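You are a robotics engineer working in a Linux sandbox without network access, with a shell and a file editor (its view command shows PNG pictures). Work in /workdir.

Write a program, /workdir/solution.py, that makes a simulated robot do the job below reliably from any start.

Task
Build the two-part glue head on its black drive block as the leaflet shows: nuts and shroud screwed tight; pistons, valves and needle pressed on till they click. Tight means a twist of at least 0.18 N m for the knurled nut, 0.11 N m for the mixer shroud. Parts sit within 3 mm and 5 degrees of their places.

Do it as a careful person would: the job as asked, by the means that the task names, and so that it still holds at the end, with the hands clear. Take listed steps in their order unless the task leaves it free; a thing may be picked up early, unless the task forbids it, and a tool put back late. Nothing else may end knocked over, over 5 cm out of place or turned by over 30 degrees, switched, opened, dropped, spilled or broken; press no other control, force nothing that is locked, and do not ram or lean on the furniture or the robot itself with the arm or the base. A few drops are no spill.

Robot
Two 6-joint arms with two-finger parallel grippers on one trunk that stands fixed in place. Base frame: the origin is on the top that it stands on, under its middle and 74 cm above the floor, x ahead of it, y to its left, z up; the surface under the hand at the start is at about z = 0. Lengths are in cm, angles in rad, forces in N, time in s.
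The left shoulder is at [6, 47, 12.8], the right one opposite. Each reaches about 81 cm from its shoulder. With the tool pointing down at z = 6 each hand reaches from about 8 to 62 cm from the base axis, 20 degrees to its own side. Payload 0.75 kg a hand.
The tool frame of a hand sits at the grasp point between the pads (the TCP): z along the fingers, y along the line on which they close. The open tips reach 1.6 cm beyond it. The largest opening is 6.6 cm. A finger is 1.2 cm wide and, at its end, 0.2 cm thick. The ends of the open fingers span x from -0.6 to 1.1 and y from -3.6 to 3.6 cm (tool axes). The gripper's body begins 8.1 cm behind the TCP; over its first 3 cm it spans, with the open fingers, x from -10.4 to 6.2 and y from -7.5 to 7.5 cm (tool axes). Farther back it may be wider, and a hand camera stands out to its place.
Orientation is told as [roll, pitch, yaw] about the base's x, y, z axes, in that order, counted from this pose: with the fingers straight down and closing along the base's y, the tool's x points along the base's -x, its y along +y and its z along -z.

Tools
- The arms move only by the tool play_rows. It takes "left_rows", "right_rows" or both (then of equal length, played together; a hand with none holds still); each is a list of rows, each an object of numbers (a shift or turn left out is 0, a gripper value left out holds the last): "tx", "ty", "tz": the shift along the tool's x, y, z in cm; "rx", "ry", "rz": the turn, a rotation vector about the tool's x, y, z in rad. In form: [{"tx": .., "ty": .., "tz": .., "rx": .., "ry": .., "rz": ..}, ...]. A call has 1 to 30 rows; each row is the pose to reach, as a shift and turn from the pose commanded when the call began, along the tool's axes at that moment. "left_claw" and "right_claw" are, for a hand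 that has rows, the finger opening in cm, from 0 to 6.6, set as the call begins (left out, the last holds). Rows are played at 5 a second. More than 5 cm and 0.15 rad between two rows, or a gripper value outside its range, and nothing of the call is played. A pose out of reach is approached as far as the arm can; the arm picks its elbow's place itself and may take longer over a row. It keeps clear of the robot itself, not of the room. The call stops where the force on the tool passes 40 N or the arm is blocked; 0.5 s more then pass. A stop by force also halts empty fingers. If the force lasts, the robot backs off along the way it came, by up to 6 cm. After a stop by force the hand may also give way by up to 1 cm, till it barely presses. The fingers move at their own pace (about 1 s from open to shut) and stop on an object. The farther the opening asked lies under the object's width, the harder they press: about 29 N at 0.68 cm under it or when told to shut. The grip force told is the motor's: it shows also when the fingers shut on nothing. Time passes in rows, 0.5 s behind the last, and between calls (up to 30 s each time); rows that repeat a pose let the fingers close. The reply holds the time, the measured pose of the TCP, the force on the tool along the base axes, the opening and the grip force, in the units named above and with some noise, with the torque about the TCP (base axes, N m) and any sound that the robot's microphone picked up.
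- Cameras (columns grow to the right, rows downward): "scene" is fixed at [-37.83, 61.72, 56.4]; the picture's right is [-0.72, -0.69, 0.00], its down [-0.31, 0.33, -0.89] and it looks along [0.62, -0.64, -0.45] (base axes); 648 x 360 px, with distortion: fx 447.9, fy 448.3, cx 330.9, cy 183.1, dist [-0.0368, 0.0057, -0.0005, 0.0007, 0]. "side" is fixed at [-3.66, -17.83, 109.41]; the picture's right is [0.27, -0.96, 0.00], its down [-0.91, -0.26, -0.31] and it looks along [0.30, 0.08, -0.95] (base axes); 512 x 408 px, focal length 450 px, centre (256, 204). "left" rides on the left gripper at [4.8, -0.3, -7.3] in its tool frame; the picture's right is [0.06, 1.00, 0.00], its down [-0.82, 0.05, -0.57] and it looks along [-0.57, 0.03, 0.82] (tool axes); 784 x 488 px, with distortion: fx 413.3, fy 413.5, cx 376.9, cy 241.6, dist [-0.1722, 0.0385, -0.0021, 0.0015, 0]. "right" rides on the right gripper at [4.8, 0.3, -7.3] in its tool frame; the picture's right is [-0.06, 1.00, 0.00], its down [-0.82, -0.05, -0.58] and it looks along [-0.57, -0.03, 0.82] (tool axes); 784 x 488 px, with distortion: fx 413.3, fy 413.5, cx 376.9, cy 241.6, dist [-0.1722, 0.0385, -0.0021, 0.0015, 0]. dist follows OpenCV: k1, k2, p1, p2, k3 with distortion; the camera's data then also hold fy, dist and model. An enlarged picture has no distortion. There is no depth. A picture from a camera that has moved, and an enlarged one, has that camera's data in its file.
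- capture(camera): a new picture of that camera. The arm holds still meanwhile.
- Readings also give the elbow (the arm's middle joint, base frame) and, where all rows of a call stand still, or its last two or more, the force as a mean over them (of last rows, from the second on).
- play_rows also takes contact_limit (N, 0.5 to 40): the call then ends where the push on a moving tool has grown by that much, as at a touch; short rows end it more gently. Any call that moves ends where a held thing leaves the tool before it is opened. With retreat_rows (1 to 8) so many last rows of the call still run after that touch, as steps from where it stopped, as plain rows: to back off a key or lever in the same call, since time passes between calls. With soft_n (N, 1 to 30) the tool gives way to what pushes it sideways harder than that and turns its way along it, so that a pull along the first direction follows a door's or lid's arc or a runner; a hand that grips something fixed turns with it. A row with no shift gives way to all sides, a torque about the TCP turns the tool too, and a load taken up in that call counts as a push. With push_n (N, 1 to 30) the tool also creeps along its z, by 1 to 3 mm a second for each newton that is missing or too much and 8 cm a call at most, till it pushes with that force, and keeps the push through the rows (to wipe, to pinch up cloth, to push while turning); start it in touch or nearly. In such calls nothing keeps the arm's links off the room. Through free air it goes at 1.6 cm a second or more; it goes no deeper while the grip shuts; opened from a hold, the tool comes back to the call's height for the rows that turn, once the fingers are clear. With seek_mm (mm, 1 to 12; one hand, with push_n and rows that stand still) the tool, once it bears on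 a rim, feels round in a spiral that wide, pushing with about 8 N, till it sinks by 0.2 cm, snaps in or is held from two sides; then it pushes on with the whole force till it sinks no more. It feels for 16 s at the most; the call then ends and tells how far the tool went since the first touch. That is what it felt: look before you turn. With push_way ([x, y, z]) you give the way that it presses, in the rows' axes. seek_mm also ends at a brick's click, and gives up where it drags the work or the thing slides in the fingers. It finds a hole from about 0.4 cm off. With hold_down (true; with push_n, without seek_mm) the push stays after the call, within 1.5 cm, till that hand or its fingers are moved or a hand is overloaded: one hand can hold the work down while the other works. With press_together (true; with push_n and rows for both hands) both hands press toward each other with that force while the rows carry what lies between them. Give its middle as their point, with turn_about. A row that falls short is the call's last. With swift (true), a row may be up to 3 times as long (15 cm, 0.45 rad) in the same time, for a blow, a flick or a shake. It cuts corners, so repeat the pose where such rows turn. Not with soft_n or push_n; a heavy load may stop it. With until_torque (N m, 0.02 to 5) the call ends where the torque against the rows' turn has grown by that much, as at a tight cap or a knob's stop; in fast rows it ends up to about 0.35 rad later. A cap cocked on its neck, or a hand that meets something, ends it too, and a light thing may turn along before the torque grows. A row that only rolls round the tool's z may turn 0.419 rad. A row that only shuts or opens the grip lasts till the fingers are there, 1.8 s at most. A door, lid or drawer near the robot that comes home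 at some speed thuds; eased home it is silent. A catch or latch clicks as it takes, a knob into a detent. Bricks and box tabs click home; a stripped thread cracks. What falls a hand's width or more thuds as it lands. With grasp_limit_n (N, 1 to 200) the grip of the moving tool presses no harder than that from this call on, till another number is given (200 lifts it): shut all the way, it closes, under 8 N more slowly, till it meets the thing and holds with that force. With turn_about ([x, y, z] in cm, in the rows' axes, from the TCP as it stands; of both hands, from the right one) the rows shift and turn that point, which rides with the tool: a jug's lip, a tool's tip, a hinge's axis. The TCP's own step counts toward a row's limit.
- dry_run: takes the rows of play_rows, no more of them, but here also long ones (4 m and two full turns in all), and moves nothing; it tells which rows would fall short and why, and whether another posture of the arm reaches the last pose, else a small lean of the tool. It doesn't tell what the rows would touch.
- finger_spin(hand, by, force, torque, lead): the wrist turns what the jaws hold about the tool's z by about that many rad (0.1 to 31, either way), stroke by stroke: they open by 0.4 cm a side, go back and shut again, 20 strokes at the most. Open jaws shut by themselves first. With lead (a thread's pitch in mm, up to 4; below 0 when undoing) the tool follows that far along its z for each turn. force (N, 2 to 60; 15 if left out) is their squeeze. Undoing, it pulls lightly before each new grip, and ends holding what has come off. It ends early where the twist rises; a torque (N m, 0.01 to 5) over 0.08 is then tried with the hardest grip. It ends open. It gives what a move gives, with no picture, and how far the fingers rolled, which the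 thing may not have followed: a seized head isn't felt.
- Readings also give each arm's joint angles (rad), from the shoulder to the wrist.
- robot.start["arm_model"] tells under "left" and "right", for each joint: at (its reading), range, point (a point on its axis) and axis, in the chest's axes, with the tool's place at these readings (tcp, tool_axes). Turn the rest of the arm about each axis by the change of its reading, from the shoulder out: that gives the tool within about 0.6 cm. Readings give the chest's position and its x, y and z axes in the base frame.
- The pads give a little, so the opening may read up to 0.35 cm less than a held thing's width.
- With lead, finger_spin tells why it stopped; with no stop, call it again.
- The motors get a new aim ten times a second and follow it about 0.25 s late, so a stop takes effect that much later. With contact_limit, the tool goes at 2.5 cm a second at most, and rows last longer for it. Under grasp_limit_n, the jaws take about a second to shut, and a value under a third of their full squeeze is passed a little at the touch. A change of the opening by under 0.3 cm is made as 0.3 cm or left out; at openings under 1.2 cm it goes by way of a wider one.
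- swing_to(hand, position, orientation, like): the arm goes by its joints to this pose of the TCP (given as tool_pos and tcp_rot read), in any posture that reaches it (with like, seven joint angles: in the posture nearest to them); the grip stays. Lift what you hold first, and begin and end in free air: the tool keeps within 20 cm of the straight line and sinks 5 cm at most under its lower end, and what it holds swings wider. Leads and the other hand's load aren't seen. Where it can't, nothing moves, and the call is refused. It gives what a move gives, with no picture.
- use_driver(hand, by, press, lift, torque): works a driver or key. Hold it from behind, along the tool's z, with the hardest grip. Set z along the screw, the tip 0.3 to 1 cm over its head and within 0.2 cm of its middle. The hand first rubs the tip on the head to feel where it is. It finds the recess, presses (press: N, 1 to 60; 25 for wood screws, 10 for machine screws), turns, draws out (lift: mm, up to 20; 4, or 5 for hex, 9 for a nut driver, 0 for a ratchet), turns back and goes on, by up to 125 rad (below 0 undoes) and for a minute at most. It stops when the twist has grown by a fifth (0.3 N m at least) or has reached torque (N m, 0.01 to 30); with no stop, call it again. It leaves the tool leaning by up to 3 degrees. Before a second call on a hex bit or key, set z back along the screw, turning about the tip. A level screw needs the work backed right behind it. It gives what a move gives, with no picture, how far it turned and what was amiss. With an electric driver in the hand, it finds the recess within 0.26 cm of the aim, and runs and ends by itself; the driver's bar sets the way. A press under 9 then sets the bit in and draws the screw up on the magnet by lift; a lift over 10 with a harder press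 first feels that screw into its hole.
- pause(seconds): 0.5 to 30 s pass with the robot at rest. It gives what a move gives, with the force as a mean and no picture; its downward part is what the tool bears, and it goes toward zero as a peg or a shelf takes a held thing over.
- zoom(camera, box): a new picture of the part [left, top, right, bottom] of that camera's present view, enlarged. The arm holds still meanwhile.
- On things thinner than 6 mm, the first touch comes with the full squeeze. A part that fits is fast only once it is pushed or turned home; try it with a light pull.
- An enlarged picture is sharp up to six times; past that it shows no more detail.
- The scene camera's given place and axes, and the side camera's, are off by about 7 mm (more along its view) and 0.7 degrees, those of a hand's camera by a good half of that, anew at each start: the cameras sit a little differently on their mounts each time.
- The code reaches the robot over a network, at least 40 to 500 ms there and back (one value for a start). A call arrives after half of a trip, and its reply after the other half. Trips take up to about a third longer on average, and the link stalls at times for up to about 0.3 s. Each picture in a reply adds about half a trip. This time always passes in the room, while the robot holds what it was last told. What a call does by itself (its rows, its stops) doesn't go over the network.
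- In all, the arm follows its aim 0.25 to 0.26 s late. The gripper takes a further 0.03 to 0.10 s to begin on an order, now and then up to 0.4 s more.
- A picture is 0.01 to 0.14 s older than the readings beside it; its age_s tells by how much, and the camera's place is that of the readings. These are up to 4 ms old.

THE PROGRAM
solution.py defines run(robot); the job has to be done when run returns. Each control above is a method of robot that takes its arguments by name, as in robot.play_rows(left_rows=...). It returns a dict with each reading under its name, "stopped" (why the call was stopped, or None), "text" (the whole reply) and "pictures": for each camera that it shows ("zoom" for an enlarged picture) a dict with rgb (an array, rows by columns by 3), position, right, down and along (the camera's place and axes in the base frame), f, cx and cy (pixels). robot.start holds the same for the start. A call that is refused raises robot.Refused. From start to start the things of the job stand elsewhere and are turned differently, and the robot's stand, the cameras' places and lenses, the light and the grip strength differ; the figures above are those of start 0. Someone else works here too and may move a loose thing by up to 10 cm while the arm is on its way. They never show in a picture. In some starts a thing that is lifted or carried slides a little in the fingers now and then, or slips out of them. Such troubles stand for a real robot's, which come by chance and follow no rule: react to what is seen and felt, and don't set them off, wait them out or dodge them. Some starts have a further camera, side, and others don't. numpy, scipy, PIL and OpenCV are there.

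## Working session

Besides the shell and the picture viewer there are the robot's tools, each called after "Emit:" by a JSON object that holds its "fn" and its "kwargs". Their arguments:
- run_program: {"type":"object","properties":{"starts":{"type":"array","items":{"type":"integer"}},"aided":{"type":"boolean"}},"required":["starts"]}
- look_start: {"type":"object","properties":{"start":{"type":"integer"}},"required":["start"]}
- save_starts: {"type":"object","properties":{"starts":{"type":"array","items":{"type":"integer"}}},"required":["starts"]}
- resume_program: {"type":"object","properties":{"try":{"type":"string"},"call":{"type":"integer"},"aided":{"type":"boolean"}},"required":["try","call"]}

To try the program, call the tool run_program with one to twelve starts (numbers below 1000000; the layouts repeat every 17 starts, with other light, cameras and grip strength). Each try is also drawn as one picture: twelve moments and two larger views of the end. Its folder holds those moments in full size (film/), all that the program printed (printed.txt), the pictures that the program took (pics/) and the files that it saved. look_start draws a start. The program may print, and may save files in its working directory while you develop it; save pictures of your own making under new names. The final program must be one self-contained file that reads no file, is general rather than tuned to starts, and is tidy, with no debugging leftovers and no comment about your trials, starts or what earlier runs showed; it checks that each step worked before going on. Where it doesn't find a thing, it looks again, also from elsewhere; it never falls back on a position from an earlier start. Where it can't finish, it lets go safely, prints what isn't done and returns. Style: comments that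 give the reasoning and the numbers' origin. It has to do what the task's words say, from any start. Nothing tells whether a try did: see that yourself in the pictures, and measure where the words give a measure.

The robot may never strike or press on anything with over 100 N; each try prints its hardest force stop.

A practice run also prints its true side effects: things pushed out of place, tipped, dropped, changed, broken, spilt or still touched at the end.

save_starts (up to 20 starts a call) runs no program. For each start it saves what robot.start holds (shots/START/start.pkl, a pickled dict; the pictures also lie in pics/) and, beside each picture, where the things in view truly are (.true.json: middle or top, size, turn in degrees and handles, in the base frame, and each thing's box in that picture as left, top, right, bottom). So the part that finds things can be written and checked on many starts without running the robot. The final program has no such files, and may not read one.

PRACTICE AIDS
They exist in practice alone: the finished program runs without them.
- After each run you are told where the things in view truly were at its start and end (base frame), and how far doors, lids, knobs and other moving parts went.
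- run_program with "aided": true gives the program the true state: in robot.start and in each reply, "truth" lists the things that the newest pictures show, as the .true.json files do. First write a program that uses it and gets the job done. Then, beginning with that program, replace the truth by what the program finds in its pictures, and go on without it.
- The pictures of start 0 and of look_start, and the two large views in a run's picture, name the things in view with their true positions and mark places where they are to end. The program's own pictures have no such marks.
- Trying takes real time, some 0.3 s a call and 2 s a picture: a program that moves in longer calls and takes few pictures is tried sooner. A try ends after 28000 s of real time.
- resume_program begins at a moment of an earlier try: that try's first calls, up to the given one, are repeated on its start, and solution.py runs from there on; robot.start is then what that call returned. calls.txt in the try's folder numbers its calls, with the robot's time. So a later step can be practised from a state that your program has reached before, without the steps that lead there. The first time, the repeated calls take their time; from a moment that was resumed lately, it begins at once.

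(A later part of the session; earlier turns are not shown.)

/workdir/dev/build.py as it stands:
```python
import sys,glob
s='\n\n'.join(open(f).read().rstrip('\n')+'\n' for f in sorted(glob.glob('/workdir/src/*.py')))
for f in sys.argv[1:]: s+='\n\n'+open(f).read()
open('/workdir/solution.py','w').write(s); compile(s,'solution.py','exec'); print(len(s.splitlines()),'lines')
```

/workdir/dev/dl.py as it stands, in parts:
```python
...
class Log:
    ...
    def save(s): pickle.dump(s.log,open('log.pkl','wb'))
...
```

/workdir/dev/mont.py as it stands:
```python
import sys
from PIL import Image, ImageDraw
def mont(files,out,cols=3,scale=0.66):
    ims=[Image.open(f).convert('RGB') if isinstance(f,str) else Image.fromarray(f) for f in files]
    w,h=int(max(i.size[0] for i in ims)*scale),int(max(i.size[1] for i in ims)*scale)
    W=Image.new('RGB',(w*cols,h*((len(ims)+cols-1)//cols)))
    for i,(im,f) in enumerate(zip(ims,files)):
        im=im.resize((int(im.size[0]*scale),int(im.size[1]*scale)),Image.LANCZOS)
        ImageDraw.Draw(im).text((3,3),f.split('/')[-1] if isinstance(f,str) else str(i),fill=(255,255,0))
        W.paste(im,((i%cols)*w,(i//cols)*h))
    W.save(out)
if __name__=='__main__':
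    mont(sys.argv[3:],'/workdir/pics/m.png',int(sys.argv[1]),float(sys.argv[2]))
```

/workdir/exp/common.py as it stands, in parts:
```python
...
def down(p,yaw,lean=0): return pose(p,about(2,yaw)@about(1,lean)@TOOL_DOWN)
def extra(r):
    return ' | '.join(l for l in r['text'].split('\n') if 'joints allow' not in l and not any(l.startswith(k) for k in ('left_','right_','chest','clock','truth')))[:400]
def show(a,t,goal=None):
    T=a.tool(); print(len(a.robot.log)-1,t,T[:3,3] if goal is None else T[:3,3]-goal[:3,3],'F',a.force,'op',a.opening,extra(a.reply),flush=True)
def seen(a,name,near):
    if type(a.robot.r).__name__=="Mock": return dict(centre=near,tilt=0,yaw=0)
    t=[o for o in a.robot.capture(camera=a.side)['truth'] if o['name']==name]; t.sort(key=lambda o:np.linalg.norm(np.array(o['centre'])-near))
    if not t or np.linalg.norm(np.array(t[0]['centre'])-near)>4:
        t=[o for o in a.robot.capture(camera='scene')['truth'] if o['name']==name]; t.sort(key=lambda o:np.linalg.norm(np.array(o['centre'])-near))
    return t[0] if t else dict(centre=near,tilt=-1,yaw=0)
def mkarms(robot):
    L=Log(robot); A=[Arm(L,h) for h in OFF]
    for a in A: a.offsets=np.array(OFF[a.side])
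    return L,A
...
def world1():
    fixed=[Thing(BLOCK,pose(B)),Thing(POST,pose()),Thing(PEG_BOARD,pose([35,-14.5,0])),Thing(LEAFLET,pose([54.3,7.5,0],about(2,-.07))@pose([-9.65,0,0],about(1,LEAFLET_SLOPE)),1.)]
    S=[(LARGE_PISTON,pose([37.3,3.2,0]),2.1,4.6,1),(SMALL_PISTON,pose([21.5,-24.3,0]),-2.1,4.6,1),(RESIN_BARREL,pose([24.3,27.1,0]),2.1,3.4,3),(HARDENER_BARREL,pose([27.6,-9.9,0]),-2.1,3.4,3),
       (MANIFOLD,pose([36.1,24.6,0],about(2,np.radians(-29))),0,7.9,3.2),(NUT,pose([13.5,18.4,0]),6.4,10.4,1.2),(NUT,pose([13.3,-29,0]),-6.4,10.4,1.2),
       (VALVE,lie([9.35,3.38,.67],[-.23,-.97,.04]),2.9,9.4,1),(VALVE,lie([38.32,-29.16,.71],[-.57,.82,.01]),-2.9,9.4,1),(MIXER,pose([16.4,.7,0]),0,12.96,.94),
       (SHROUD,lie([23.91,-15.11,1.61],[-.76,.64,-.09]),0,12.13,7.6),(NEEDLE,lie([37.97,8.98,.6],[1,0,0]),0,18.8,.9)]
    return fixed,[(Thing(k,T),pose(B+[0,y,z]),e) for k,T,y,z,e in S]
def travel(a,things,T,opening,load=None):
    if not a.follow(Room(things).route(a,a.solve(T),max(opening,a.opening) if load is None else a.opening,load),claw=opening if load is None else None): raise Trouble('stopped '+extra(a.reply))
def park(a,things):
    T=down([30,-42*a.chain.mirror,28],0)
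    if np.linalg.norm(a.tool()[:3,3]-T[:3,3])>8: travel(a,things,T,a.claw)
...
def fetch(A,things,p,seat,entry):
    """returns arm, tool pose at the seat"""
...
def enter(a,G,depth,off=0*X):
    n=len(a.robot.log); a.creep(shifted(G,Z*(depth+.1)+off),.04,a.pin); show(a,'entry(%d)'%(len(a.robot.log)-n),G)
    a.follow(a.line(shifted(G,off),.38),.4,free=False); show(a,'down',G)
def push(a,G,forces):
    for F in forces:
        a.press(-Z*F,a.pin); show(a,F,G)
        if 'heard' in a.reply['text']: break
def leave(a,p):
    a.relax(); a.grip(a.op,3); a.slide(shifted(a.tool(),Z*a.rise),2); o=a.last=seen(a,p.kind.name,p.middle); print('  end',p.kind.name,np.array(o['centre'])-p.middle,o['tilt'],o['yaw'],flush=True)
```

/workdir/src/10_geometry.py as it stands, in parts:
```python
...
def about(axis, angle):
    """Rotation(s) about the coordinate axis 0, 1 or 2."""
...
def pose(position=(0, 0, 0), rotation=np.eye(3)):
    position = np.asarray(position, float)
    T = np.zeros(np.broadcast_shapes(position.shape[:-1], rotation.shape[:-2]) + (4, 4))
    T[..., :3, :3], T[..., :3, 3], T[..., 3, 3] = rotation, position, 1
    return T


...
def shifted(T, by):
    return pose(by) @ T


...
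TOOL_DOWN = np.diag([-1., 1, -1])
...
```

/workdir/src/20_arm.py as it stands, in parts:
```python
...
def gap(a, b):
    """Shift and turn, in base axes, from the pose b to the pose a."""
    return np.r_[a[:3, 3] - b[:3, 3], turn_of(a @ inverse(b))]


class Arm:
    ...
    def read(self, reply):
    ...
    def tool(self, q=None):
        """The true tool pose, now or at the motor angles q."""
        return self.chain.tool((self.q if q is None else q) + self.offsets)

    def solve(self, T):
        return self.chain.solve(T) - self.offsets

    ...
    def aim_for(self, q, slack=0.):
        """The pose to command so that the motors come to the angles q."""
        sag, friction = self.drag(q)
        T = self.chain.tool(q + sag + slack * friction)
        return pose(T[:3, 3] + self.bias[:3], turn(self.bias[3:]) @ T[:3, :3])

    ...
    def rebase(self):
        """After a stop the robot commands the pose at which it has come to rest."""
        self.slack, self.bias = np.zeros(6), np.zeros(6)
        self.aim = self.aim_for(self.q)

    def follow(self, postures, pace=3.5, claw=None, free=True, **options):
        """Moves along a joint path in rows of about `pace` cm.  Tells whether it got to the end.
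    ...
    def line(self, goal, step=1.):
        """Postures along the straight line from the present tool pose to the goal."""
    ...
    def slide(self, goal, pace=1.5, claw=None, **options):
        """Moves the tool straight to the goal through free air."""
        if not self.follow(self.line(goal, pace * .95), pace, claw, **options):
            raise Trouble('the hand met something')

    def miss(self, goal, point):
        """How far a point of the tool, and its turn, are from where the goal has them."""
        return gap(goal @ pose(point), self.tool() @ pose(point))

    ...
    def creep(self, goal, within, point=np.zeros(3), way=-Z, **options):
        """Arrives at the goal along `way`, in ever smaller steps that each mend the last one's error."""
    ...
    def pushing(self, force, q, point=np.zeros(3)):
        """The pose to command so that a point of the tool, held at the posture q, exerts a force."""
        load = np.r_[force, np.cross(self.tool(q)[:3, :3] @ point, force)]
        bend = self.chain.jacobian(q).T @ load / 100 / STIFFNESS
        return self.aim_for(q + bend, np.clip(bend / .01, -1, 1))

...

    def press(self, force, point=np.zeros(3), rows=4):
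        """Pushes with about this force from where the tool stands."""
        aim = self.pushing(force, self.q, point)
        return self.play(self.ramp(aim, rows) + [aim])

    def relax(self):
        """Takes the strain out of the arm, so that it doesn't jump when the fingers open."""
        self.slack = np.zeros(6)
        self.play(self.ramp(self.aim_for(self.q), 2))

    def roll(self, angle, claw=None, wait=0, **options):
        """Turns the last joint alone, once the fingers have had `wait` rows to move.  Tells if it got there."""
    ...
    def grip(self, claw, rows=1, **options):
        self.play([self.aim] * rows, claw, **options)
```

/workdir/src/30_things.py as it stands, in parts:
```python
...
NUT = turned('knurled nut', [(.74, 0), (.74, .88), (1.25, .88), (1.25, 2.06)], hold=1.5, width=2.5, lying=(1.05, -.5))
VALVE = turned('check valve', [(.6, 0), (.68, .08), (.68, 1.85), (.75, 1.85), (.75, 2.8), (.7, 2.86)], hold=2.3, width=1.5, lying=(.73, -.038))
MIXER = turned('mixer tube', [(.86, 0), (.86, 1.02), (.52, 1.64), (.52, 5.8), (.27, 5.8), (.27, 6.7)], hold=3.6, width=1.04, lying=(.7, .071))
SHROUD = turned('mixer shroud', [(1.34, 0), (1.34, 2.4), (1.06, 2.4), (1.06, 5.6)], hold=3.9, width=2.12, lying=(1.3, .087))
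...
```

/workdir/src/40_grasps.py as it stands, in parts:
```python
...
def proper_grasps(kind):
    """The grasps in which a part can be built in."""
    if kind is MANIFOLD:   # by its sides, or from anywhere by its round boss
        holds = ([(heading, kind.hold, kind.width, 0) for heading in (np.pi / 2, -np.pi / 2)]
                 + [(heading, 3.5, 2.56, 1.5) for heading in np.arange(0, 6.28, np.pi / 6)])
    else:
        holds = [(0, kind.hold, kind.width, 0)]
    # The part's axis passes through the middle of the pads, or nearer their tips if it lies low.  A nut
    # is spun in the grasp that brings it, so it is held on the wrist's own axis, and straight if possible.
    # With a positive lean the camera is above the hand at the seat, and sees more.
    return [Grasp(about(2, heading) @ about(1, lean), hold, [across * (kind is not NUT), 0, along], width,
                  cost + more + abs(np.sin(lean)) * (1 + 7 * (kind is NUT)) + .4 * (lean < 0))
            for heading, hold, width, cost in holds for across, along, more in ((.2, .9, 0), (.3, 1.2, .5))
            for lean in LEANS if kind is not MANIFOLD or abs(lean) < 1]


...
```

Emit:
{"fn": "resume_program", "kwargs": {"try": "019_start1", "call": 141, "aided": true}}

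```text
start 1: the program ran to its end; ended at 273 s after 45 calls; force stops 0; side effects: none; picture: runs/020_start1/film.png
truly, at the start (base frame, cm): resin barrel middle [24.3, 27.1, 2.5], turned 97.0 degrees; hardener barrel middle [27.6, -9.9, 2.5], turned -47.0 degrees; manifold middle [36.1, 24.6, 3.0], turned -119.0 degrees; mixer tube middle [16.4, 0.7, 3.4], turned 49.0 degrees; large piston middle [37.3, 3.2, 0.9], turned 49.0 degrees; small piston middle [21.5, -24.3, 0.9], turned -148.0 degrees; knurled nut middle [13.5, 18.4, 1.1], turned 78.0 degrees; check valve middle [37.5, -28.0, 0.7], turned -54.0 degrees; knurled nut middle [13.3, -29.0, 1.1], turned -14.0 degrees; check valve middle [9.0, 2.0, 0.7], turned 77.0 degrees; mixer shroud middle [21.8, -13.3, 1.4], turned 55.0 degrees; dosing needle middle [39.3, 9.0, 0.6], turned -179.0 degrees; push fitting middle [57.1, -45.4, 1.8], turned -92.0 degrees; push fitting middle [57.1, -40.3, 1.8], turned -89.0 degrees; leaflet middle [54.3, 7.5, 13.3], turned -94.0 degrees; push fitting middle [57.1, -35.3, 1.8], turned -94.0 degrees
truly, at the end (base frame, cm): resin barrel middle [24.5, 9.1, 5.9], turned 86.0 degrees; hardener barrel middle [24.5, 4.9, 5.9], turned -38.0 degrees; manifold middle [24.5, 7.0, 10.9], turned -90.0 degrees; mixer tube middle [16.4, 0.7, 3.4], turned 49.0 degrees; knurled nut middle [24.5, 13.4, 11.5], turned 61.0 degrees; check valve middle [37.5, -28.0, 0.7], turned -54.0 degrees; knurled nut middle [13.3, -29.0, 1.1], turned -14.0 degrees; check valve middle [9.0, 2.0, 0.7], turned 77.0 degrees; mixer shroud middle [21.8, -13.3, 1.4], turned 55.0 degrees; dosing needle middle [39.3, 9.0, 0.6], turned -179.0 degrees; leaflet middle [54.3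, 7.5, 13.3], turned -94.0 degrees; peg board middle [35.0, -14.5, 0.9], turned -90.0 degrees; push fitting middle [57.1, -40.3, 1.8], turned -89.0 degrees; push fitting middle [57.1, -45.4, 1.8], turned -92.0 degrees; push fitting middle [57.1, -35.3, 1.8], turned -94.0 degrees; spare fitting bin middle [59.0, -40.0, 3.5], turned -88.0 degrees
3 fwd tq -0.010 lag 0.109 q6 -2.74 [ 0.36 -0.16  2.85] 2.48 11.5 35.0 0 
6 fwd tq -0.030 lag 0.071 q6 -2.75 [ 0.3  -0.08  2.83] 2.48 11.5 94.0 0 
free tq -0.021 lag 0.017 [ 0.2  -0.01  2.84]
shut tq 0.050 lag 0.009 [ 0.19 -0.07  2.85]
  0.02 tq -0.010 lag 0.071 q6 1.381 [ 0.19 -0.07  2.84] 92.0 
  0.02 tq 0.010 lag 0.056 q6 1.360 [ 0.19 -0.06  2.84] 91.0 
  0.02 tq -0.060 lag 0.031 q6 1.338 [ 0.19 -0.07  2.84] 90.0 
  0.02 tq -0.100 lag 0.124 q6 1.327 [ 0.19 -0.07  2.85] 89.0 
  0.02 tq -0.070 lag 0.079 q6 1.302 [ 0.18 -0.07  2.85] 88.0 
  0.02 tq -0.150 lag 0.166 q6 1.291 [ 0.19 -0.06  2.85] 87.0 
  0.02 tq -0.110 lag 0.104 q6 1.264 [ 0.18 -0.07  2.85] 85.0 
  0.02 tq -0.130 lag 0.128 q6 1.246 [ 0.18 -0.06  2.85] 84.0 
  0.04 tq -0.130 lag 0.150 q6 1.208 [ 0.18 -0.06  2.85] 82.0 
  0.04 tq -0.111 lag 0.160 q6 1.169 [ 0.18 -0.06  2.84] 80.0 
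  0.04 tq -0.131 lag 0.202 q6 1.133 [ 0.18 -0.06  2.84] 78.0 
  0.04 tq -0.190 lag 0.189 q6 1.091 [ 0.19 -0.05  2.84] 76.0 
  0.04 tq -0.230 lag 0.256 q6 1.058 [ 0.18 -0.05  2.84] 74.0 
  0.1 tq -0.320 lag 0.304 q6 0.963 [ 0.19 -0.04  2.84] 68.0 
  0.1 tq -0.300 lag 0.411 q6 0.873 [ 0.18 -0.03  2.85] 64.0 
  0.1 tq -0.370 lag 0.454 q6 0.777 [ 0.14 -0.02  2.85] 61.0 
  end knurled nut [0.   0.   0.07] 0 61.0
```

```bash
cd /workdir; tail -3 runs/020_start1/calls.txt; python3 - <<'E'
s=open('/workdir/src/20_arm.py').read()
s=s.replace('''        """After a stop the robot commands the pose at which it has come to rest."""
        self.slack, self.bias = np.zeros(6), np.zeros(6)
        self.aim = self.aim_for(self.q)''','''        """After a stop the robot commands the pose that it measures."""
        self.slack, self.bias = np.zeros(6), np.zeros(6)
        self.aim = self.chain.tool(self.q)''')
open('/workdir/src/20_arm.py','w').write(s)
s=open('/workdir/src/40_grasps.py').read()
s=s.replace("""    # The part's axis passes through the middle of the pads, or nearer their tips if it lies low.  A nut
    # is spun in the grasp that brings it, so it is held on the wrist's own axis, and straight if possible.
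""","""    # The part's axis passes through the middle of the pads, or nearer their tips if it lies low.
""")
s=s.replace("[across * (kind is not NUT), 0, along]","[across, 0, along]").replace(" * (1 + 7 * (kind is NUT))","")
open('/workdir/src/40_grasps.py','w').write(s)
E
cat > exp/e5.py <<'E'
def tw(a): return 'tq %.3f lag %.3f'%(a.torque@a.tool()[:3,2],(gap(a.aim,a.aim_for(a.q))[3:]@a.tool()[:3,2])*10.4)
def screw(a,things,p,z,lean,top):
    w=p.kind.width; g=a.chain.mirror; T=pose(p.pose[:3,3]+Z*z,about(1,lean)@TOOL_DOWN)@pose([0,0,-1.]); q=a.solve(T); q[5]=-2.75*g; T=a.tool(q)
    travel(a,things,shifted(T,Z*(p.kind.height-z+2.5)),w+1); a.creep(T,.06); show(a,'at',T)
    for j in range(12):
        ok=a.roll(5.5,0,5,until_torque=.07,grasp_limit_n=14); o=seen(a,p.kind.name,p.middle)
        print(len(a.robot.log)-1,'fwd',tw(a),'q6 %.2f'%a.q[5],a.tool()[:3,3]-T[:3,3],a.opening,o['centre'][2],o['yaw'],o['tilt'],extra(a.reply)[:150],flush=True)
        if not ok: break
        a.roll(-2.75-g*a.q[5],w+1,3)
    a.relax(); show(a,'relaxed',T); a.roll(-1.5-g*a.q[5],w+1,3,grasp_limit_n=200); a.roll(.1); print('free',tw(a),a.tool()[:3,3]-T[:3,3]); a.grip(0,4)
    for j in range(8):
        a.roll(.06); o=seen(a,p.kind.name,p.middle); print(' ',tw(a),'q6 %.3f'%a.q[5],a.tool()[:3,3]-T[:3,3],o['yaw'],extra(a.reply),flush=True)
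        if abs(a.torque@a.tool()[:3,2])>top: break
    a.op=w+1; a.rise=p.kind.height-z+2.5; leave(a,p)
def run(robot):
    L,A=mkarms(robot); fixed,todo=world1(); things=fixed+[t[0] for t in todo]
    for p,seat,_ in todo[:6]: p.pose=seat
    try:
        for p,seat,entry in todo[6:]:
            a,G=fetch(A,things,p,seat,entry); k=p.kind
            if k is NUT:
                enter(a,shifted(G,Z*.6),.6); leave(a,p); screw(a,things,p,1.7,.15,.3)
            elif k is VALVE:
                a.creep(shifted(G,Z*1.1),.04,a.pin); show(a,'entry',G); a.robot.capture(camera=a.side); a.follow(a.line(shifted(G,Z*.4),.38),.4,free=False); show(a,'down',G); push(a,G,(4,8,12,16,20,26)); leave(a,p)
            elif k is MIXER: enter(a,G,entry); push(a,G,(4,8,14)); leave(a,p)
            elif k is SHROUD: enter(a,shifted(G,Z*.8),entry-.8); push(a,G,(3,)); leave(a,p); screw(a,things,p,3.7,0,.2)
            else: enter(a,shifted(G,Z*.3),entry-.3); a.robot.capture(camera=a.side); push(a,G,(4,8,12,16,20)); leave(a,p)
        park(a,things)
    except Exception: traceback.print_exc(file=sys.stdout)
    finally: L.save()
E
python3 dev/build.py exp/common.py exp/e5.py;  python3 dev/mock.py 1 | grep -v "^ *tq\|fwd" | tail -40 | cut -c1-120
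```

```text
184 271.6 s play_rows
185 272.9 s play_rows
186 273.0 s capture
771 lines
103 gripped check valve right lean 35 [ 0.01 -0.01  0.14] F [0. 0. 0.] op 0.0 
  fix [-0.01 -0.01 -0.01] tilt 0 yaw 0
109 entry [-0.    0.    1.15] F [0. 0. 0.] op 0.0 
111 down [-0.03  0.01  0.4 ] F [0. 0. 0.] op 0.0 
111 4 [-0.03  0.01  0.4 ] F [0. 0. 0.] op 0.0 
111 8 [-0.03  0.01  0.4 ] F [0. 0. 0.] op 0.0 
111 12 [-0.03  0.01  0.4 ] F [0. 0. 0.] op 0.0 
111 16 [-0.03  0.01  0.4 ] F [0. 0. 0.] op 0.0 
111 20 [-0.03  0.01  0.4 ] F [0. 0. 0.] op 0.0 
111 26 [-0.03  0.01  0.4 ] F [0. 0. 0.] op 0.0 
  end check valve [0. 0. 0.] 0 0
121 gripped mixer tube left lean 0 [-0.02 -0.    0.13] F [0. 0. 0.] op 0.0 
  fix [ 0.04  0.01 -0.02] tilt 0 yaw 0
127 entry(4) [-0.    0.    1.09] F [0. 0. 0.] op 0.0 
128 down [-0.  0. -0.] F [0. 0. 0.] op 0.0 
128 4 [-0.  0. -0.] F [0. 0. 0.] op 0.0 
128 8 [-0.  0. -0.] F [0. 0. 0.] op 0.0 
128 14 [-0.  0. -0.] F [0. 0. 0.] op 0.0 
  end mixer tube [0. 0. 0.] 0 0
137 gripped mixer shroud left lean 68 [-0.01 -0.    0.13] F [0. 0. 0.] op 0.0 
  fix [0.03 0.02 0.  ] tilt 0 yaw 0
143 entry(4) [0.01 0.   6.95] F [0. 0. 0.] op 0.0 
144 down [0. 0. 0.] F [0. 0. 0.] op 0.0 
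144 3 [0.  0.  0.8] F [0. 0. 0.] op 0.0 
  end mixer shroud [0. 0. 0.] 0 0
151 at [0.02 0.01 0.14] F [0. 0. 0.] op 3.12 
176 relaxed [0.02 0.01 0.14] F [0. 0. 0.] op 3.12 
free tq 0.000 lag 0.019 [0.02 0.01 0.14]
  end mixer shroud [0. 0. 0.] 0 0
196 gripped dosing needle left lean 68 [0.   0.   0.13] F [0. 0. 0.] op 0.0 
  fix [-0.03 -0.01  0.01] tilt 0 yaw 0
202 entry(3) [0.02 0.01 0.84] F [0. 0. 0.] op 0.0 
203 down [0. 0. 0.] F [0. 0. 0.] op 0.0 
204 4 [0.  0.  0.3] F [0. 0. 0.] op 0.0 
204 8 [0.  0.  0.3] F [0. 0. 0.] op 0.0 
204 12 [0.  0.  0.3] F [0. 0. 0.] op 0.0 
204 16 [0.  0.  0.3] F [0. 0. 0.] op 0.0 
204 20 [0.  0.  0.3] F [0. 0. 0.] op 0.0 
  end dosing needle [0. 0. 0.] 0 0
calls 208 t 500.40000000000083
```

Emit:
{"fn": "resume_program", "kwargs": {"try": "020_start1", "call": 186, "aided": true}}

```text
start 1: the program ran to its end; ended at 715 s after 240 calls; force stops 0; side effects: none; picture: runs/021_start1/film.png
truly, at the start (base frame, cm): resin barrel middle [24.3, 27.1, 2.5], turned 97.0 degrees; hardener barrel middle [27.6, -9.9, 2.5], turned -47.0 degrees; manifold middle [36.1, 24.6, 3.0], turned -119.0 degrees; mixer tube middle [16.4, 0.7, 3.4], turned 49.0 degrees; large piston middle [37.3, 3.2, 0.9], turned 49.0 degrees; small piston middle [21.5, -24.3, 0.9], turned -148.0 degrees; knurled nut middle [13.5, 18.4, 1.1], turned 78.0 degrees; check valve middle [37.5, -28.0, 0.7], turned -54.0 degrees; knurled nut middle [13.3, -29.0, 1.1], turned -14.0 degrees; check valve middle [9.0, 2.0, 0.7], turned 77.0 degrees; mixer shroud middle [21.8, -13.3, 1.4], turned 55.0 degrees; dosing needle middle [39.3, 9.0, 0.6], turned -179.0 degrees; push fitting middle [57.1, -45.4, 1.8], turned -92.0 degrees; push fitting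 middle [57.1, -40.3, 1.8], turned -89.0 degrees; leaflet middle [54.3, 7.5, 13.3], turned -94.0 degrees; push fitting middle [57.1, -35.3, 1.8], turned -94.0 degrees
truly, at the end (base frame, cm): resin barrel middle [24.5, 9.1, 5.9], turned 86.0 degrees; hardener barrel middle [24.5, 4.9, 5.9], turned -38.0 degrees; manifold middle [24.5, 7.0, 10.9], turned -90.0 degrees; mixer tube middle [24.5, 7.1, 16.4], turned 15.0 degrees; knurled nut middle [24.5, 13.4, 11.5], turned 61.0 degrees; check valve middle [24.5, 4.0, 11.3], turned -98.0 degrees; knurled nut middle [24.5, 0.6, 11.5], turned -40.0 degrees; check valve middle [24.5, 10.1, 11.3], turned 146.0 degrees; mixer shroud middle [24.5, 7.0, 15.0], turned 55.0 degrees; dosing needle middle [24.5, 7.1, 20.3], turned -25.0 degrees; push fitting middle [57.1, -40.3, 1.8], turned -89.0 degrees; push fitting middle [57.1, -45.4, 1.8], turned -92.0 degrees; push fitting middle [57.1, -35.3, 1.8], turned -94.0 degrees; peg board middle [35.0, -14.5, 0.9], turned -90.0 degrees; spare fitting bin middle [59.0, -40.0, 3.5], turned -88.0 degrees; push fitting middle [60.6, -39.9, 1.8], turned -85.0 degrees
[-0.1  0.5  2. ] op 1.37 
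  fix [ 0.1  -0.13 -0.18] tilt 2 yaw -97.0
131 entry [0.   0.03 1.05] F [-3.7 -6.   0.8] op 1.37 
133 down [0.06 0.22 0.96] F [ 1.6  2.4 10.9] op 1.38 
134 4 [-0.06  0.11  0.77] F [0.2 3.3 4.1] op 1.37 
135 8 [-0.09  0.08  0.71] F [ 3.2  5.8 10.1] op 1.37 
136 12 [-0.03 -0.13  0.39] F [ 5.1  9.7 13. ] op 1.37 
137 16 [-0.04 -0.27  0.28] F [ 4.1  7.4 15.6] op 1.38 
138 20 [-0.03 -0.38  0.1 ] F [ 0.6  5.6 17.6] op 1.38 
139 26 [-0.03 -0.43  0.1 ] F [ 3.2 13.  22.8] op 1.39 
  end check valve [ 0.  -0.1  0.5] 6 -98.0
150 gripped mixer tube left lean 0 [-0.09  0.07  0.  ] F [ 0.2 -3.8  4.5] op 0.9 
  fix [0.07 0.13 0.06] tilt 0 yaw 15.0
159 entry(6) [-0.    0.09  0.92] F [ 3.4 -6.9 -0.3] op 0.9 
160 down [ 0.07 -0.09  0.12] F [-0.7  0.6  5.2] op 0.9 
161 4 [ 0.08 -0.1   0.06] F [-0.1  0.6  4.7] op 0.9 
162 8 [ 0.09 -0.1   0.06] F [-3.3  4.8 11.5] op 0.9 
163 14 [ 0.1  -0.1   0.05] F [-0.5 -0.2 22.2] op 0.9 
  end mixer tube [0.   0.   0.09] 0 15.0
173 gripped mixer shroud left lean 68 [-0.01 -0.02  0.12] F [ 0.8 -3.1  3.6] op 2.08 
  fix [ 0.37 -0.01  0.23] tilt 1 yaw 46.0
179 entry(3) [ 0.   -0.01  6.66] F [-2.3  2.1  1.4] op 2.06 
180 down [ 0.01 -0.14  0.26] F [ 2.  -0.5  4. ] op 2.06 
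181 3 [ 0.04 -0.16  0.97] F [-8.4  7.3  0.8] op 2.06 
  end mixer shroud [0.   0.   0.57] 0 46.0
192 at [-0.07  0.04 -0.07] F [  6.1 -10.7   2.1] op 3.17 
194 fwd tq -0.040 lag 0.073 q6 -2.75 [ 0.11  0.04 -0.11] 2.08 15.3 91.0 0 
197 fwd tq -0.060 lag 0.065 q6 -2.75 [0.08 0.09 0.  ] 2.08 15.2 151.0 0 
200 fwd tq -0.042 lag 0.146 q6 -2.74 [0.05 0.1  0.01] 2.08 15.1 -148.0 0 
203 fwd tq 0.111 lag -0.000 q6 -0.66 [0.21 0.1  0.07] 2.09 15.0 59.0 0 stopped in row 15 (left hand): the torque grew by the amount asked; the commanded pose is now the measured one
204 relaxed [0.21 0.1  0.08] F [ 3.6 -8.4 -3.6] op 2.06 
free tq -0.041 lag 0.252 [0.21 0.06 0.45]
  tq -0.157 lag 0.359 q6 1.368 [0.18 0.01 0.47] 57.0 
  tq -0.243 lag 0.443 q6 1.316 [0.18 0.01 0.47] 55.0 
  end mixer shroud [0.   0.   0.07] 0 55.0
224 gripped dosing needle left lean 68 [0.1  0.38 0.15] F [-6.1  5.8 13.3] op 1.13 
  fix [ 0.19 -0.13 -0.01] tilt 1 yaw -25.0
230 entry(2) [0.02 0.04 0.78] F [-1.   0.5  3.5] op 1.13 
231 down [ 0.02 -0.03  0.36] F [-3.7  3.2  4.6] op 1.13 
233 4 [ 0.03 -0.03  0.66] F [-4.2  4.9  3.9] op 1.13 
234 8 [ 0.07 -0.09  0.49] F [-1.4  3.   9.3] op 1.13 
235 12 [ 0.07 -0.12  0.02] F [-0.8  6.1 13.6] op 1.13 heard: snap
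  end dosing needle [0.   0.1  0.15] 0 -25.0
```

```bash
cd /workdir; head -52 runs/021_start1/printed.txt | cut -c1-190; ls runs/021_start1/pics | grep png | tr '\n' ' '
```

```text
7 gripped knurled nut right lean 0 [-0.01 -0.05 -0.02] F [0.8 0.8 3.5] op 2.47 
  fix [ 0.17 -0.1  -0.06] tilt 0 yaw -9.0
15 entry(5) [-0.04  0.08  0.81] F [ -5.  -12.3  -3.5] op 2.44 
16 down [-0.    0.1   0.12] F [ 7.7 19.9  2.5] op 2.44 
  end knurled nut [0.   0.   0.67] 0 -9.0
24 at [-0.    0.01  0.15] F [0.9 0.  3.8] op 3.54 
26 fwd tq -0.036 lag 0.084 q6 2.74 [ 0.08  0.02 -0.21] 2.51 12.0 43.0 0 
29 fwd tq -0.022 lag 0.147 q6 2.74 [ 0.1  -0.09 -0.37] 2.52 11.9 103.0 0 
32 fwd tq -0.069 lag 0.147 q6 2.75 [ 0.1  -0.05 -0.47] 2.51 11.8 162.0 0 
35 fwd tq -0.046 lag 0.065 q6 2.76 [ 0.11 -0.06 -0.54] 2.5 11.7 -138.0 0 
38 fwd tq -0.053 lag 0.101 q6 2.75 [ 0.1  -0.01 -0.6 ] 2.51 11.6 -77.0 0 
41 fwd tq -0.032 lag 0.111 q6 2.75 [ 0.11 -0.02 -0.51] 2.53 11.6 -18.0 0 
44 fwd tq -0.084 lag 0.118 q6 2.75 [ 0.11 -0.   -0.58] 2.53 11.5 42.0 0 
47 fwd tq 0.037 lag 0.043 q6 -1.16 [-0.03  0.16 -0.59] 2.54 11.5 -32.0 0 stopped in row 10 (right hand): the torque grew by the amount asked; the commanded pose is now the measured one
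48 relaxed [-0.02  0.16 -0.59] F [-0.9 -1.8 -9.3] op 2.53 
free tq 0.003 lag 0.201 [-0.02  0.38  0.05]
  tq -0.221 lag 0.452 q6 -1.374 [-0.15  0.22  0.08] -33.0 
  tq -0.189 lag 0.370 q6 -1.306 [-0.14  0.24  0.09] -33.0 
  tq -0.160 lag 0.379 q6 -1.246 [-0.16  0.28  0.1 ] -33.0 
  tq -0.215 lag 0.413 q6 -1.188 [-0.2   0.34  0.09] -34.0 
  tq -0.260 lag 0.478 q6 -1.134 [-0.2   0.38  0.1 ] -35.0 
  tq -0.289 lag 0.504 q6 -1.077 [-0.16  0.42  0.11] -38.0 
  tq -0.366 lag 0.580 q6 -1.024 [-0.15  0.44  0.11] -40.0 
  end knurled nut [0.   0.   0.07] 0 -41.0
78 gripped check valve left lean 140 [-0.03  0.04 -0.01] F [-0.8  1.3  3.8] op 1.37 
  fix [0.66 0.41 0.13] tilt 88 yaw -34.0
  end check valve [0.3  0.   0.07] 88 -32.0
96 gripped check valve left lean 35 [-0.08 -0.01  0.09] F [-1.7  0.6  3.1] op 1.37 
  fix [ 0.2   0.01 -0.14] tilt 1 yaw 144.0
106 entry [0.08 0.   1.02] F [ 3.6 -1.5  2.1] op 1.37 
108 down [ 0.02 -0.    0.74] F [-0.3  0.8  6.5] op 1.37 
109 4 [0.02 0.04 0.69] F [ 1.4 -3.   2.2] op 1.37 
110 8 [0.03 0.11 0.67] F [ 3.4 -5.2  9.4] op 1.37 
111 12 [0.09 0.25 0.39] F [ 3.9 -5.8 11.9] op 1.38 
112 16 [0.1  0.42 0.36] F [ 2.3 -4.6 14.7] op 1.38 
113 20 [0.1  0.6  0.14] F [ 5.9 -8.2 19.3] op 1.38 
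114 26 [0.12 0.6  0.14] F [  3.2 -10.7  23.7] op 1.38 
  end check valve [0.  0.2 0.5] 8 146.0
125 gripped check valve right lean 35 [-0.01 -0.1  -0.07] F [-0.1  0.5  2. ] op 1.37 
  fix [ 0.1  -0.13 -0.18] tilt 2 yaw -97.0
131 entry [0.   0.03 1.05] F [-3.7 -6.   0.8] op 1.37 
133 down [0.06 0.22 0.96] F [ 1.6  2.4 10.9] op 1.38 
134 4 [-0.06  0.11  0.77] F [0.2 3.3 4.1] op 1.37 
135 8 [-0.09  0.08  0.71] F [ 3.2  5.8 10.1] op 1.37 
136 12 [-0.03 -0.13  0.39] F [ 5.1  9.7 13. ] op 1.37 
137 16 [-0.04 -0.27  0.28] F [ 4.1  7.4 15.6] op 1.38 
138 20 [-0.03 -0.38  0.1 ] F [ 0.6  5.6 17.6] op 1.38 
139 26 [-0.03 -0.43  0.1 ] F [ 3.2 13.  22.8] op 1.39 
  end check valve [ 0.  -0.1  0.5] 6 -98.0
150 gripped mixer tube left lean 0 [-0.09  0.07  0.  ] F [ 0.2 -3.8  4.5] op 0.9 
  fix [0.07 0.13 0.06] tilt 0 yaw 15.0
159 entry(6) [-0.    0.09  0.92] F [ 3.4 -6.9 -0.3] op 0.9 
223_left.png 226_right.png 234_right.png 245_right.png 252_right.png 255_right.png 259_right.png 263_right.png 266_right.png 270_right.png 273_right.png 277_right.png 283_right.png 285_right.png 287_right.png 289_right.png 291_right.png 293_right.png 295_right.png 299_right.png 304_left.png 314_left.png 321_left.png 324_left.png 333_left.png 340_left.png 351_left.png 355_right.png 362_right.png 366_right.png 378_right.png 381_left.png 389_left.png 403_left.png 405_left.png 413_left.png 422_left.png 432_left.png 435_left.png 438_left.png 442_left.png 448_left.png 450_left.png 454_left.png 456_left.png 468_left.png 472_left.png 479_left.png 
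```

View /workdir/runs/021_start1/film.png

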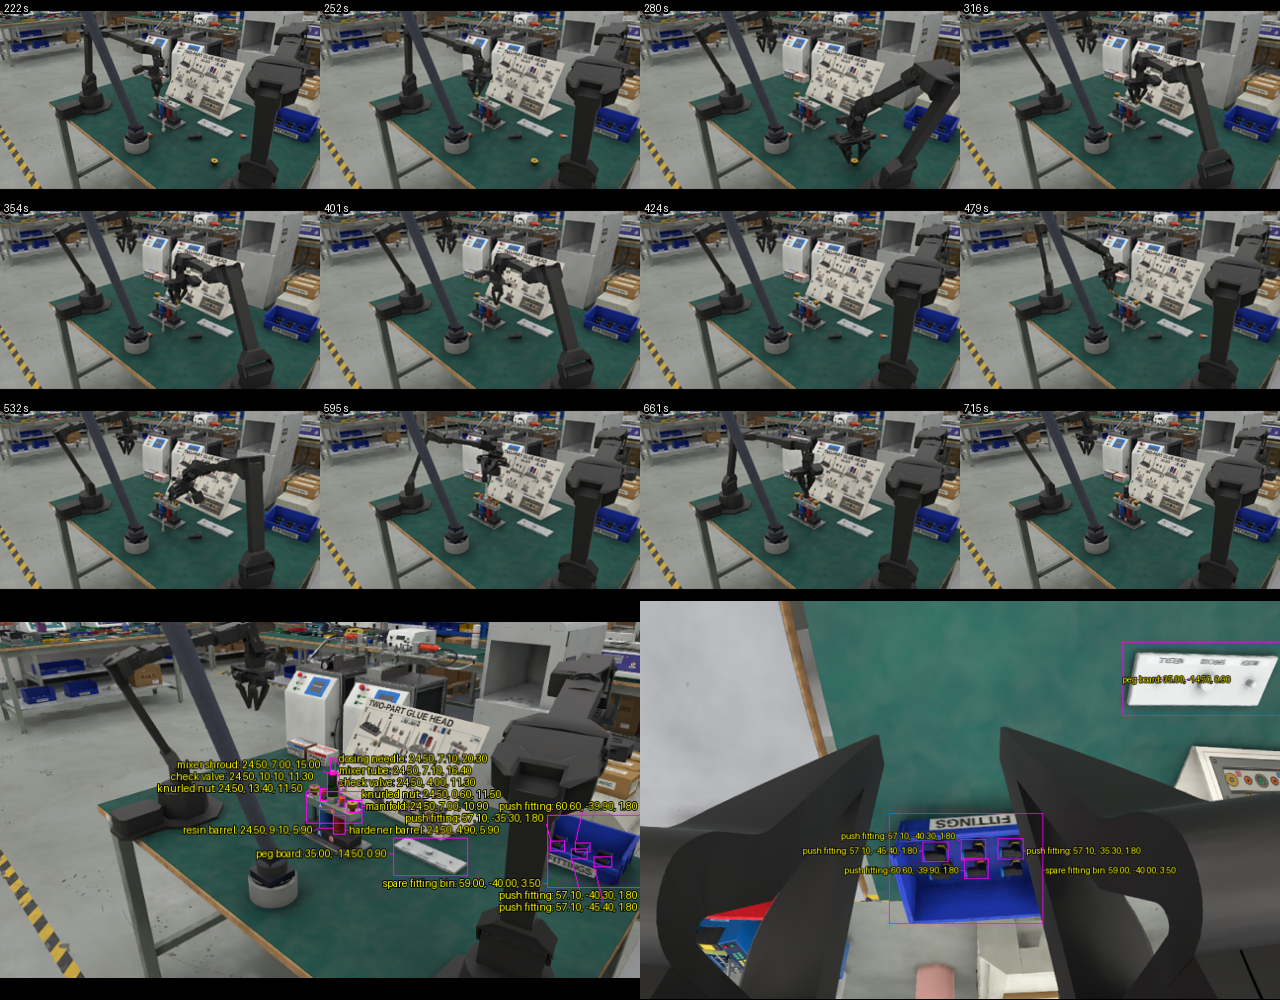

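```bash
cd /workdir; python3 dev/mont.py 2 1 runs/021_start1/pics/{340_left,351_left,366_right,378_right,381_left,413_left}.png
```

```text
(no output)
```

View /workdir/pics/m.png

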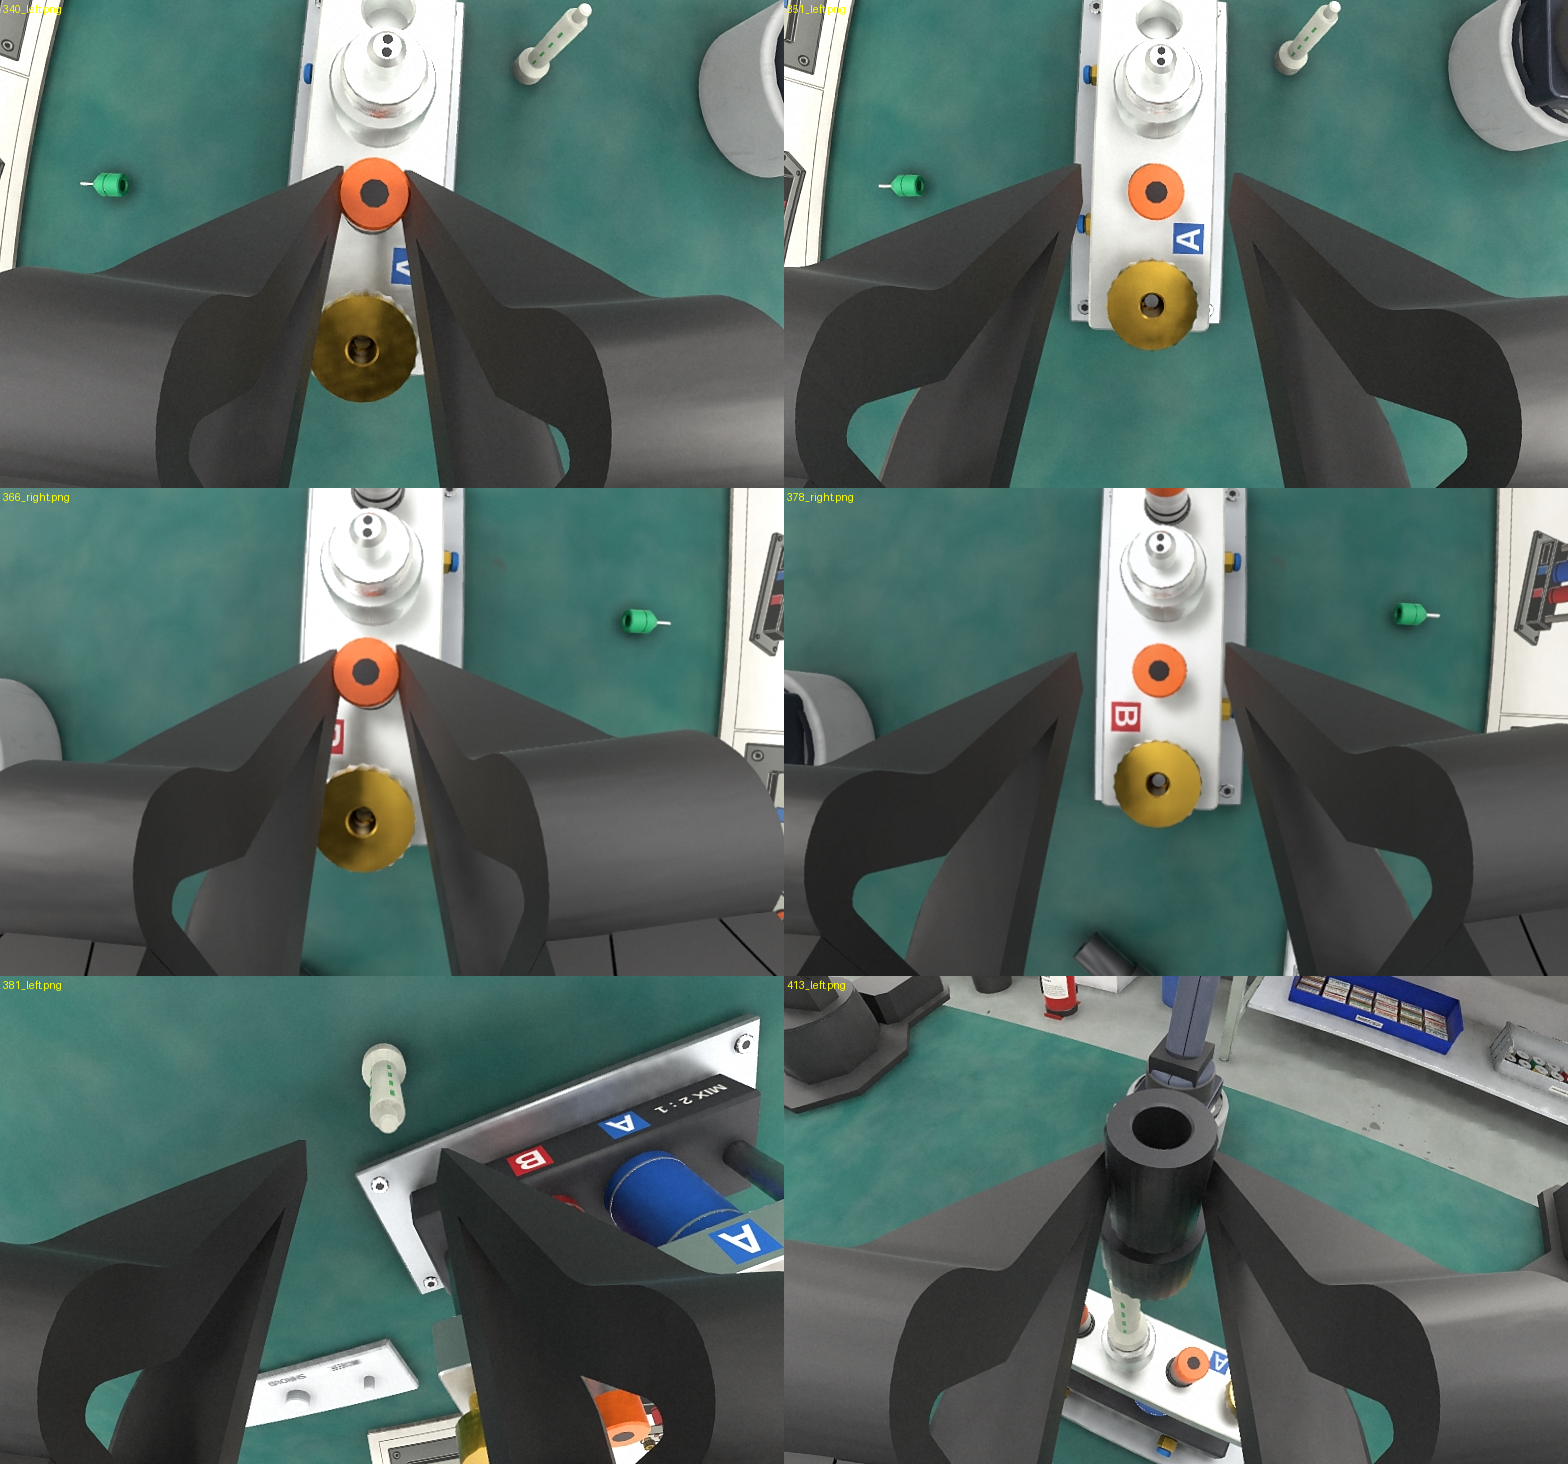

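```bash
cd /workdir
sed -n 326,332p runs/021_start1/calls.txt | tr '\n' ';'; python3 - <<'E'
s=open('/workdir/src/20_arm.py').read()
s=s.replace('''    def press(self, force, point=np.zeros(3), rows=4):
        """Pushes with about this force from where the tool stands."""
        aim = self.pushing(force, self.q, point)
''','''    def press(self, force, goal, point, rows=3):
        """Pushes a point of the tool down with about this force, and steers it over the goal meanwhile."""
        aim = self.pushing(-force * Z, self.solve(shifted(goal, -Z * self.miss(goal, point)[2])), point)
''')
open('/workdir/src/20_arm.py','w').write(s)
s=open('/workdir/exp/common.py').read()
s=s.replace("a.press(-Z*F,a.pin)","a.press(F,G,a.pin)")
open('/workdir/exp/common.py','w').write(s)
E
cat > exp/e6.py <<'E'
def run(robot):
    L,A=mkarms(robot); fixed,todo=world1(); things=fixed+[t[0] for t in todo]
    for p,seat,_ in todo[:9]: p.pose=seat
    for p,seat,_ in todo[7:9]: p.pose=shifted(seat,Z*.47)
    try:
        park(A[1],things); a=A[0]
        p=todo[7][0]; G=down(p.pose[:3,3]+Z*2.3,np.pi/2)@pose([-.2,0,-.9]); a.pin=np.array([.2,0,.9]); a.op=2.7; a.rise=3
        travel(a,things,shifted(G,Z*3),2.7); a.creep(G,.05); show(a,'at',G); a.grip(0,4); show(a,'grip',G); print(seen(a,p.kind.name,p.middle))
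        push(a,G,(8,13,18,23,28,33)); leave(a,p)
        p=todo[8][0]; G=down(p.pose[:3,3]+Z*2.86,np.pi/2)@pose([-.25,0,-1.6]); a.pin=np.array([.25,0,1.6]); a.op=.5; a.rise=3
        travel(a,things,shifted(G,Z*3),.5); a.creep(shifted(G,Z*.2),.05); show(a,'at',G)
        push(a,G,(5,10,15,20,25,30,35)); leave(a,p); a.slide(shifted(a.tool(),Z*3)); L.capture(camera='left')
    except Exception: traceback.print_exc(file=sys.stdout)
    finally: L.save()
E
python3 dev/build.py exp/common.py exp/e6.py
```

```text
326 539.6 s play_rows;327 542.1 s play_rows;328 543.1 s play_rows;329 543.3 s capture;330 547.8 s play_rows;331 552.7 s play_rows;332 552.9 s capture;755 lines
```

Emit:
{"fn": "resume_program", "kwargs": {"try": "021_start1", "call": 328, "aided": true}}

```text
start 1: the program ran to its end; ended at 592 s after 37 calls; force stops 3, the hardest at 45 N; side effects: none; picture: runs/022_start1/film.png
truly, at the start (base frame, cm): resin barrel middle [24.3, 27.1, 2.5], turned 97.0 degrees; hardener barrel middle [27.6, -9.9, 2.5], turned -47.0 degrees; manifold middle [36.1, 24.6, 3.0], turned -119.0 degrees; mixer tube middle [16.4, 0.7, 3.4], turned 49.0 degrees; large piston middle [37.3, 3.2, 0.9], turned 49.0 degrees; small piston middle [21.5, -24.3, 0.9], turned -148.0 degrees; knurled nut middle [13.5, 18.4, 1.1], turned 78.0 degrees; check valve middle [37.5, -28.0, 0.7], turned -54.0 degrees; knurled nut middle [13.3, -29.0, 1.1], turned -14.0 degrees; check valve middle [9.0, 2.0, 0.7], turned 77.0 degrees; mixer shroud middle [21.8, -13.3, 1.4], turned 55.0 degrees; dosing needle middle [39.3, 9.0, 0.6], turned -179.0 degrees; push fitting middle [57.1, -45.4, 1.8], turned -92.0 degrees; push fitting middle [57.1, -40.3, 1.8],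 turned -89.0 degrees; leaflet middle [54.3, 7.5, 13.3], turned -94.0 degrees; push fitting middle [57.1, -35.3, 1.8], turned -94.0 degrees
truly, at the end (base frame, cm): resin barrel middle [24.5, 9.1, 5.9], turned 86.0 degrees; hardener barrel middle [24.5, 4.9, 5.9], turned -38.0 degrees; manifold middle [24.5, 7.0, 10.9], turned -90.0 degrees; mixer tube middle [16.4, 0.7, 3.4], turned 49.0 degrees; knurled nut middle [24.5, 13.4, 11.5], turned 61.0 degrees; check valve middle [37.5, -28.0, 0.7], turned -54.0 degrees; knurled nut middle [24.5, 0.6, 11.5], turned -48.0 degrees; check valve middle [24.5, 10.1, 11.2], turned 101.0 degrees; mixer shroud middle [21.8, -13.3, 1.4], turned 55.0 degrees; dosing needle middle [39.3, 9.0, 0.6], turned -179.0 degrees; peg board middle [35.0, -14.5, 0.9], turned -90.0 degrees; leaflet middle [54.3, 7.5, 13.3], turned -94.0 degrees; push fitting middle [57.1, -40.3, 1.8], turned -89.0 degrees; push fitting middle [57.1, -45.4, 1.8], turned -92.0 degrees; push fitting middle [57.1, -35.3, 1.8], turned -94.0 degrees; spare fitting bin middle [59.0, -40.0, 3.5], turned -88.0 degrees
5 at [ 0.01 -0.01  0.1 ] F [-0.4  0.2  4.9] op 2.66 
6 grip [0.18 0.06 0.02] F [-0.6  0.6  1.7] op 1.38 
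{'name': 'check valve', 'centre': [24.5, 10.1, 11.3], 'size': [1.5, 1.5, 2.9], 'yaw': 101.0, 'tilt': 6, 'foot_top_z': [9.8, 12.8]}
8 8 [ 0.22  0.05 -0.03] F [ 0.2  1.3 12.7] op 1.38 
9 13 [ 0.23  0.07 -0.07] F [ 1.2 -0.6 17.7] op 1.37 
10 18 [ 0.24  0.07 -0.26] F [ 2.6 -3.6 23. ] op 1.37 
11 23 [ 0.26  0.11 -0.95] F [ 3.3 -3.8 22. ] op 1.26 
12 28 [ 0.27  0.12 -1.03] F [ 1.2 -0.5 39.2] op 1.26 
13 33 [ 0.24  0.11 -1.03] F [-0.2 -2.   0.4] op 1.26 stops so far: 1, the hardest at 42 N | stopped in row 2 (left hand): the force on the tool passed its limit at 42 N (the readings are from after the stop); the commanded pose is now the measured one
  end check valve [ 0.    0.2  -0.07] 6 102.0
23 at [0.   0.04 0.06] F [-1.8  3.  -1. ] op 0.52 stops so far: 1, the hardest at 42 N
24 5 [ 0.02  0.19 -0.27] F [-2.1  3.6 -0.1] op 0.52 stops so far: 1, the hardest at 42 N
25 10 [-0.03  0.4  -1.17] F [-0.2 -1.6  2.9] op 0.52 stops so far: 1, the hardest at 42 N
26 15 [-0.09  0.5  -2.29] F [0.  0.3 8.9] op 0.52 stops so far: 1, the hardest at 42 N
27 20 [-0.09  0.53 -2.3 ] F [-1.2  3.1 30.4] op 0.52 stops so far: 1, the hardest at 42 N
28 25 [-0.09  0.53 -2.31] F [-2.7  6.1 33.6] op 0.52 stops so far: 1, the hardest at 42 N
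29 30 [-0.1   0.52 -2.3 ] F [-1.2  0.9 -0.2] op 0.52 stops so far: 2, the hardest at 43 N | stopped in row 4 (left hand): the force on the tool passed its limit at 43 N (the readings are from after the stop); the commanded pose is now the measured one
30 35 [-0.11  0.54 -2.3 ] F [-2.5  4.5 -1.4] op 0.5 stops so far: 3, the hardest at 45 N | stopped in row 4 (left hand): the force on the tool passed its limit at 45 N (the readings are from after the stop); the commanded pose is now the measured one
  end check valve [ 0.    6.   -0.07] 6 101.0
```

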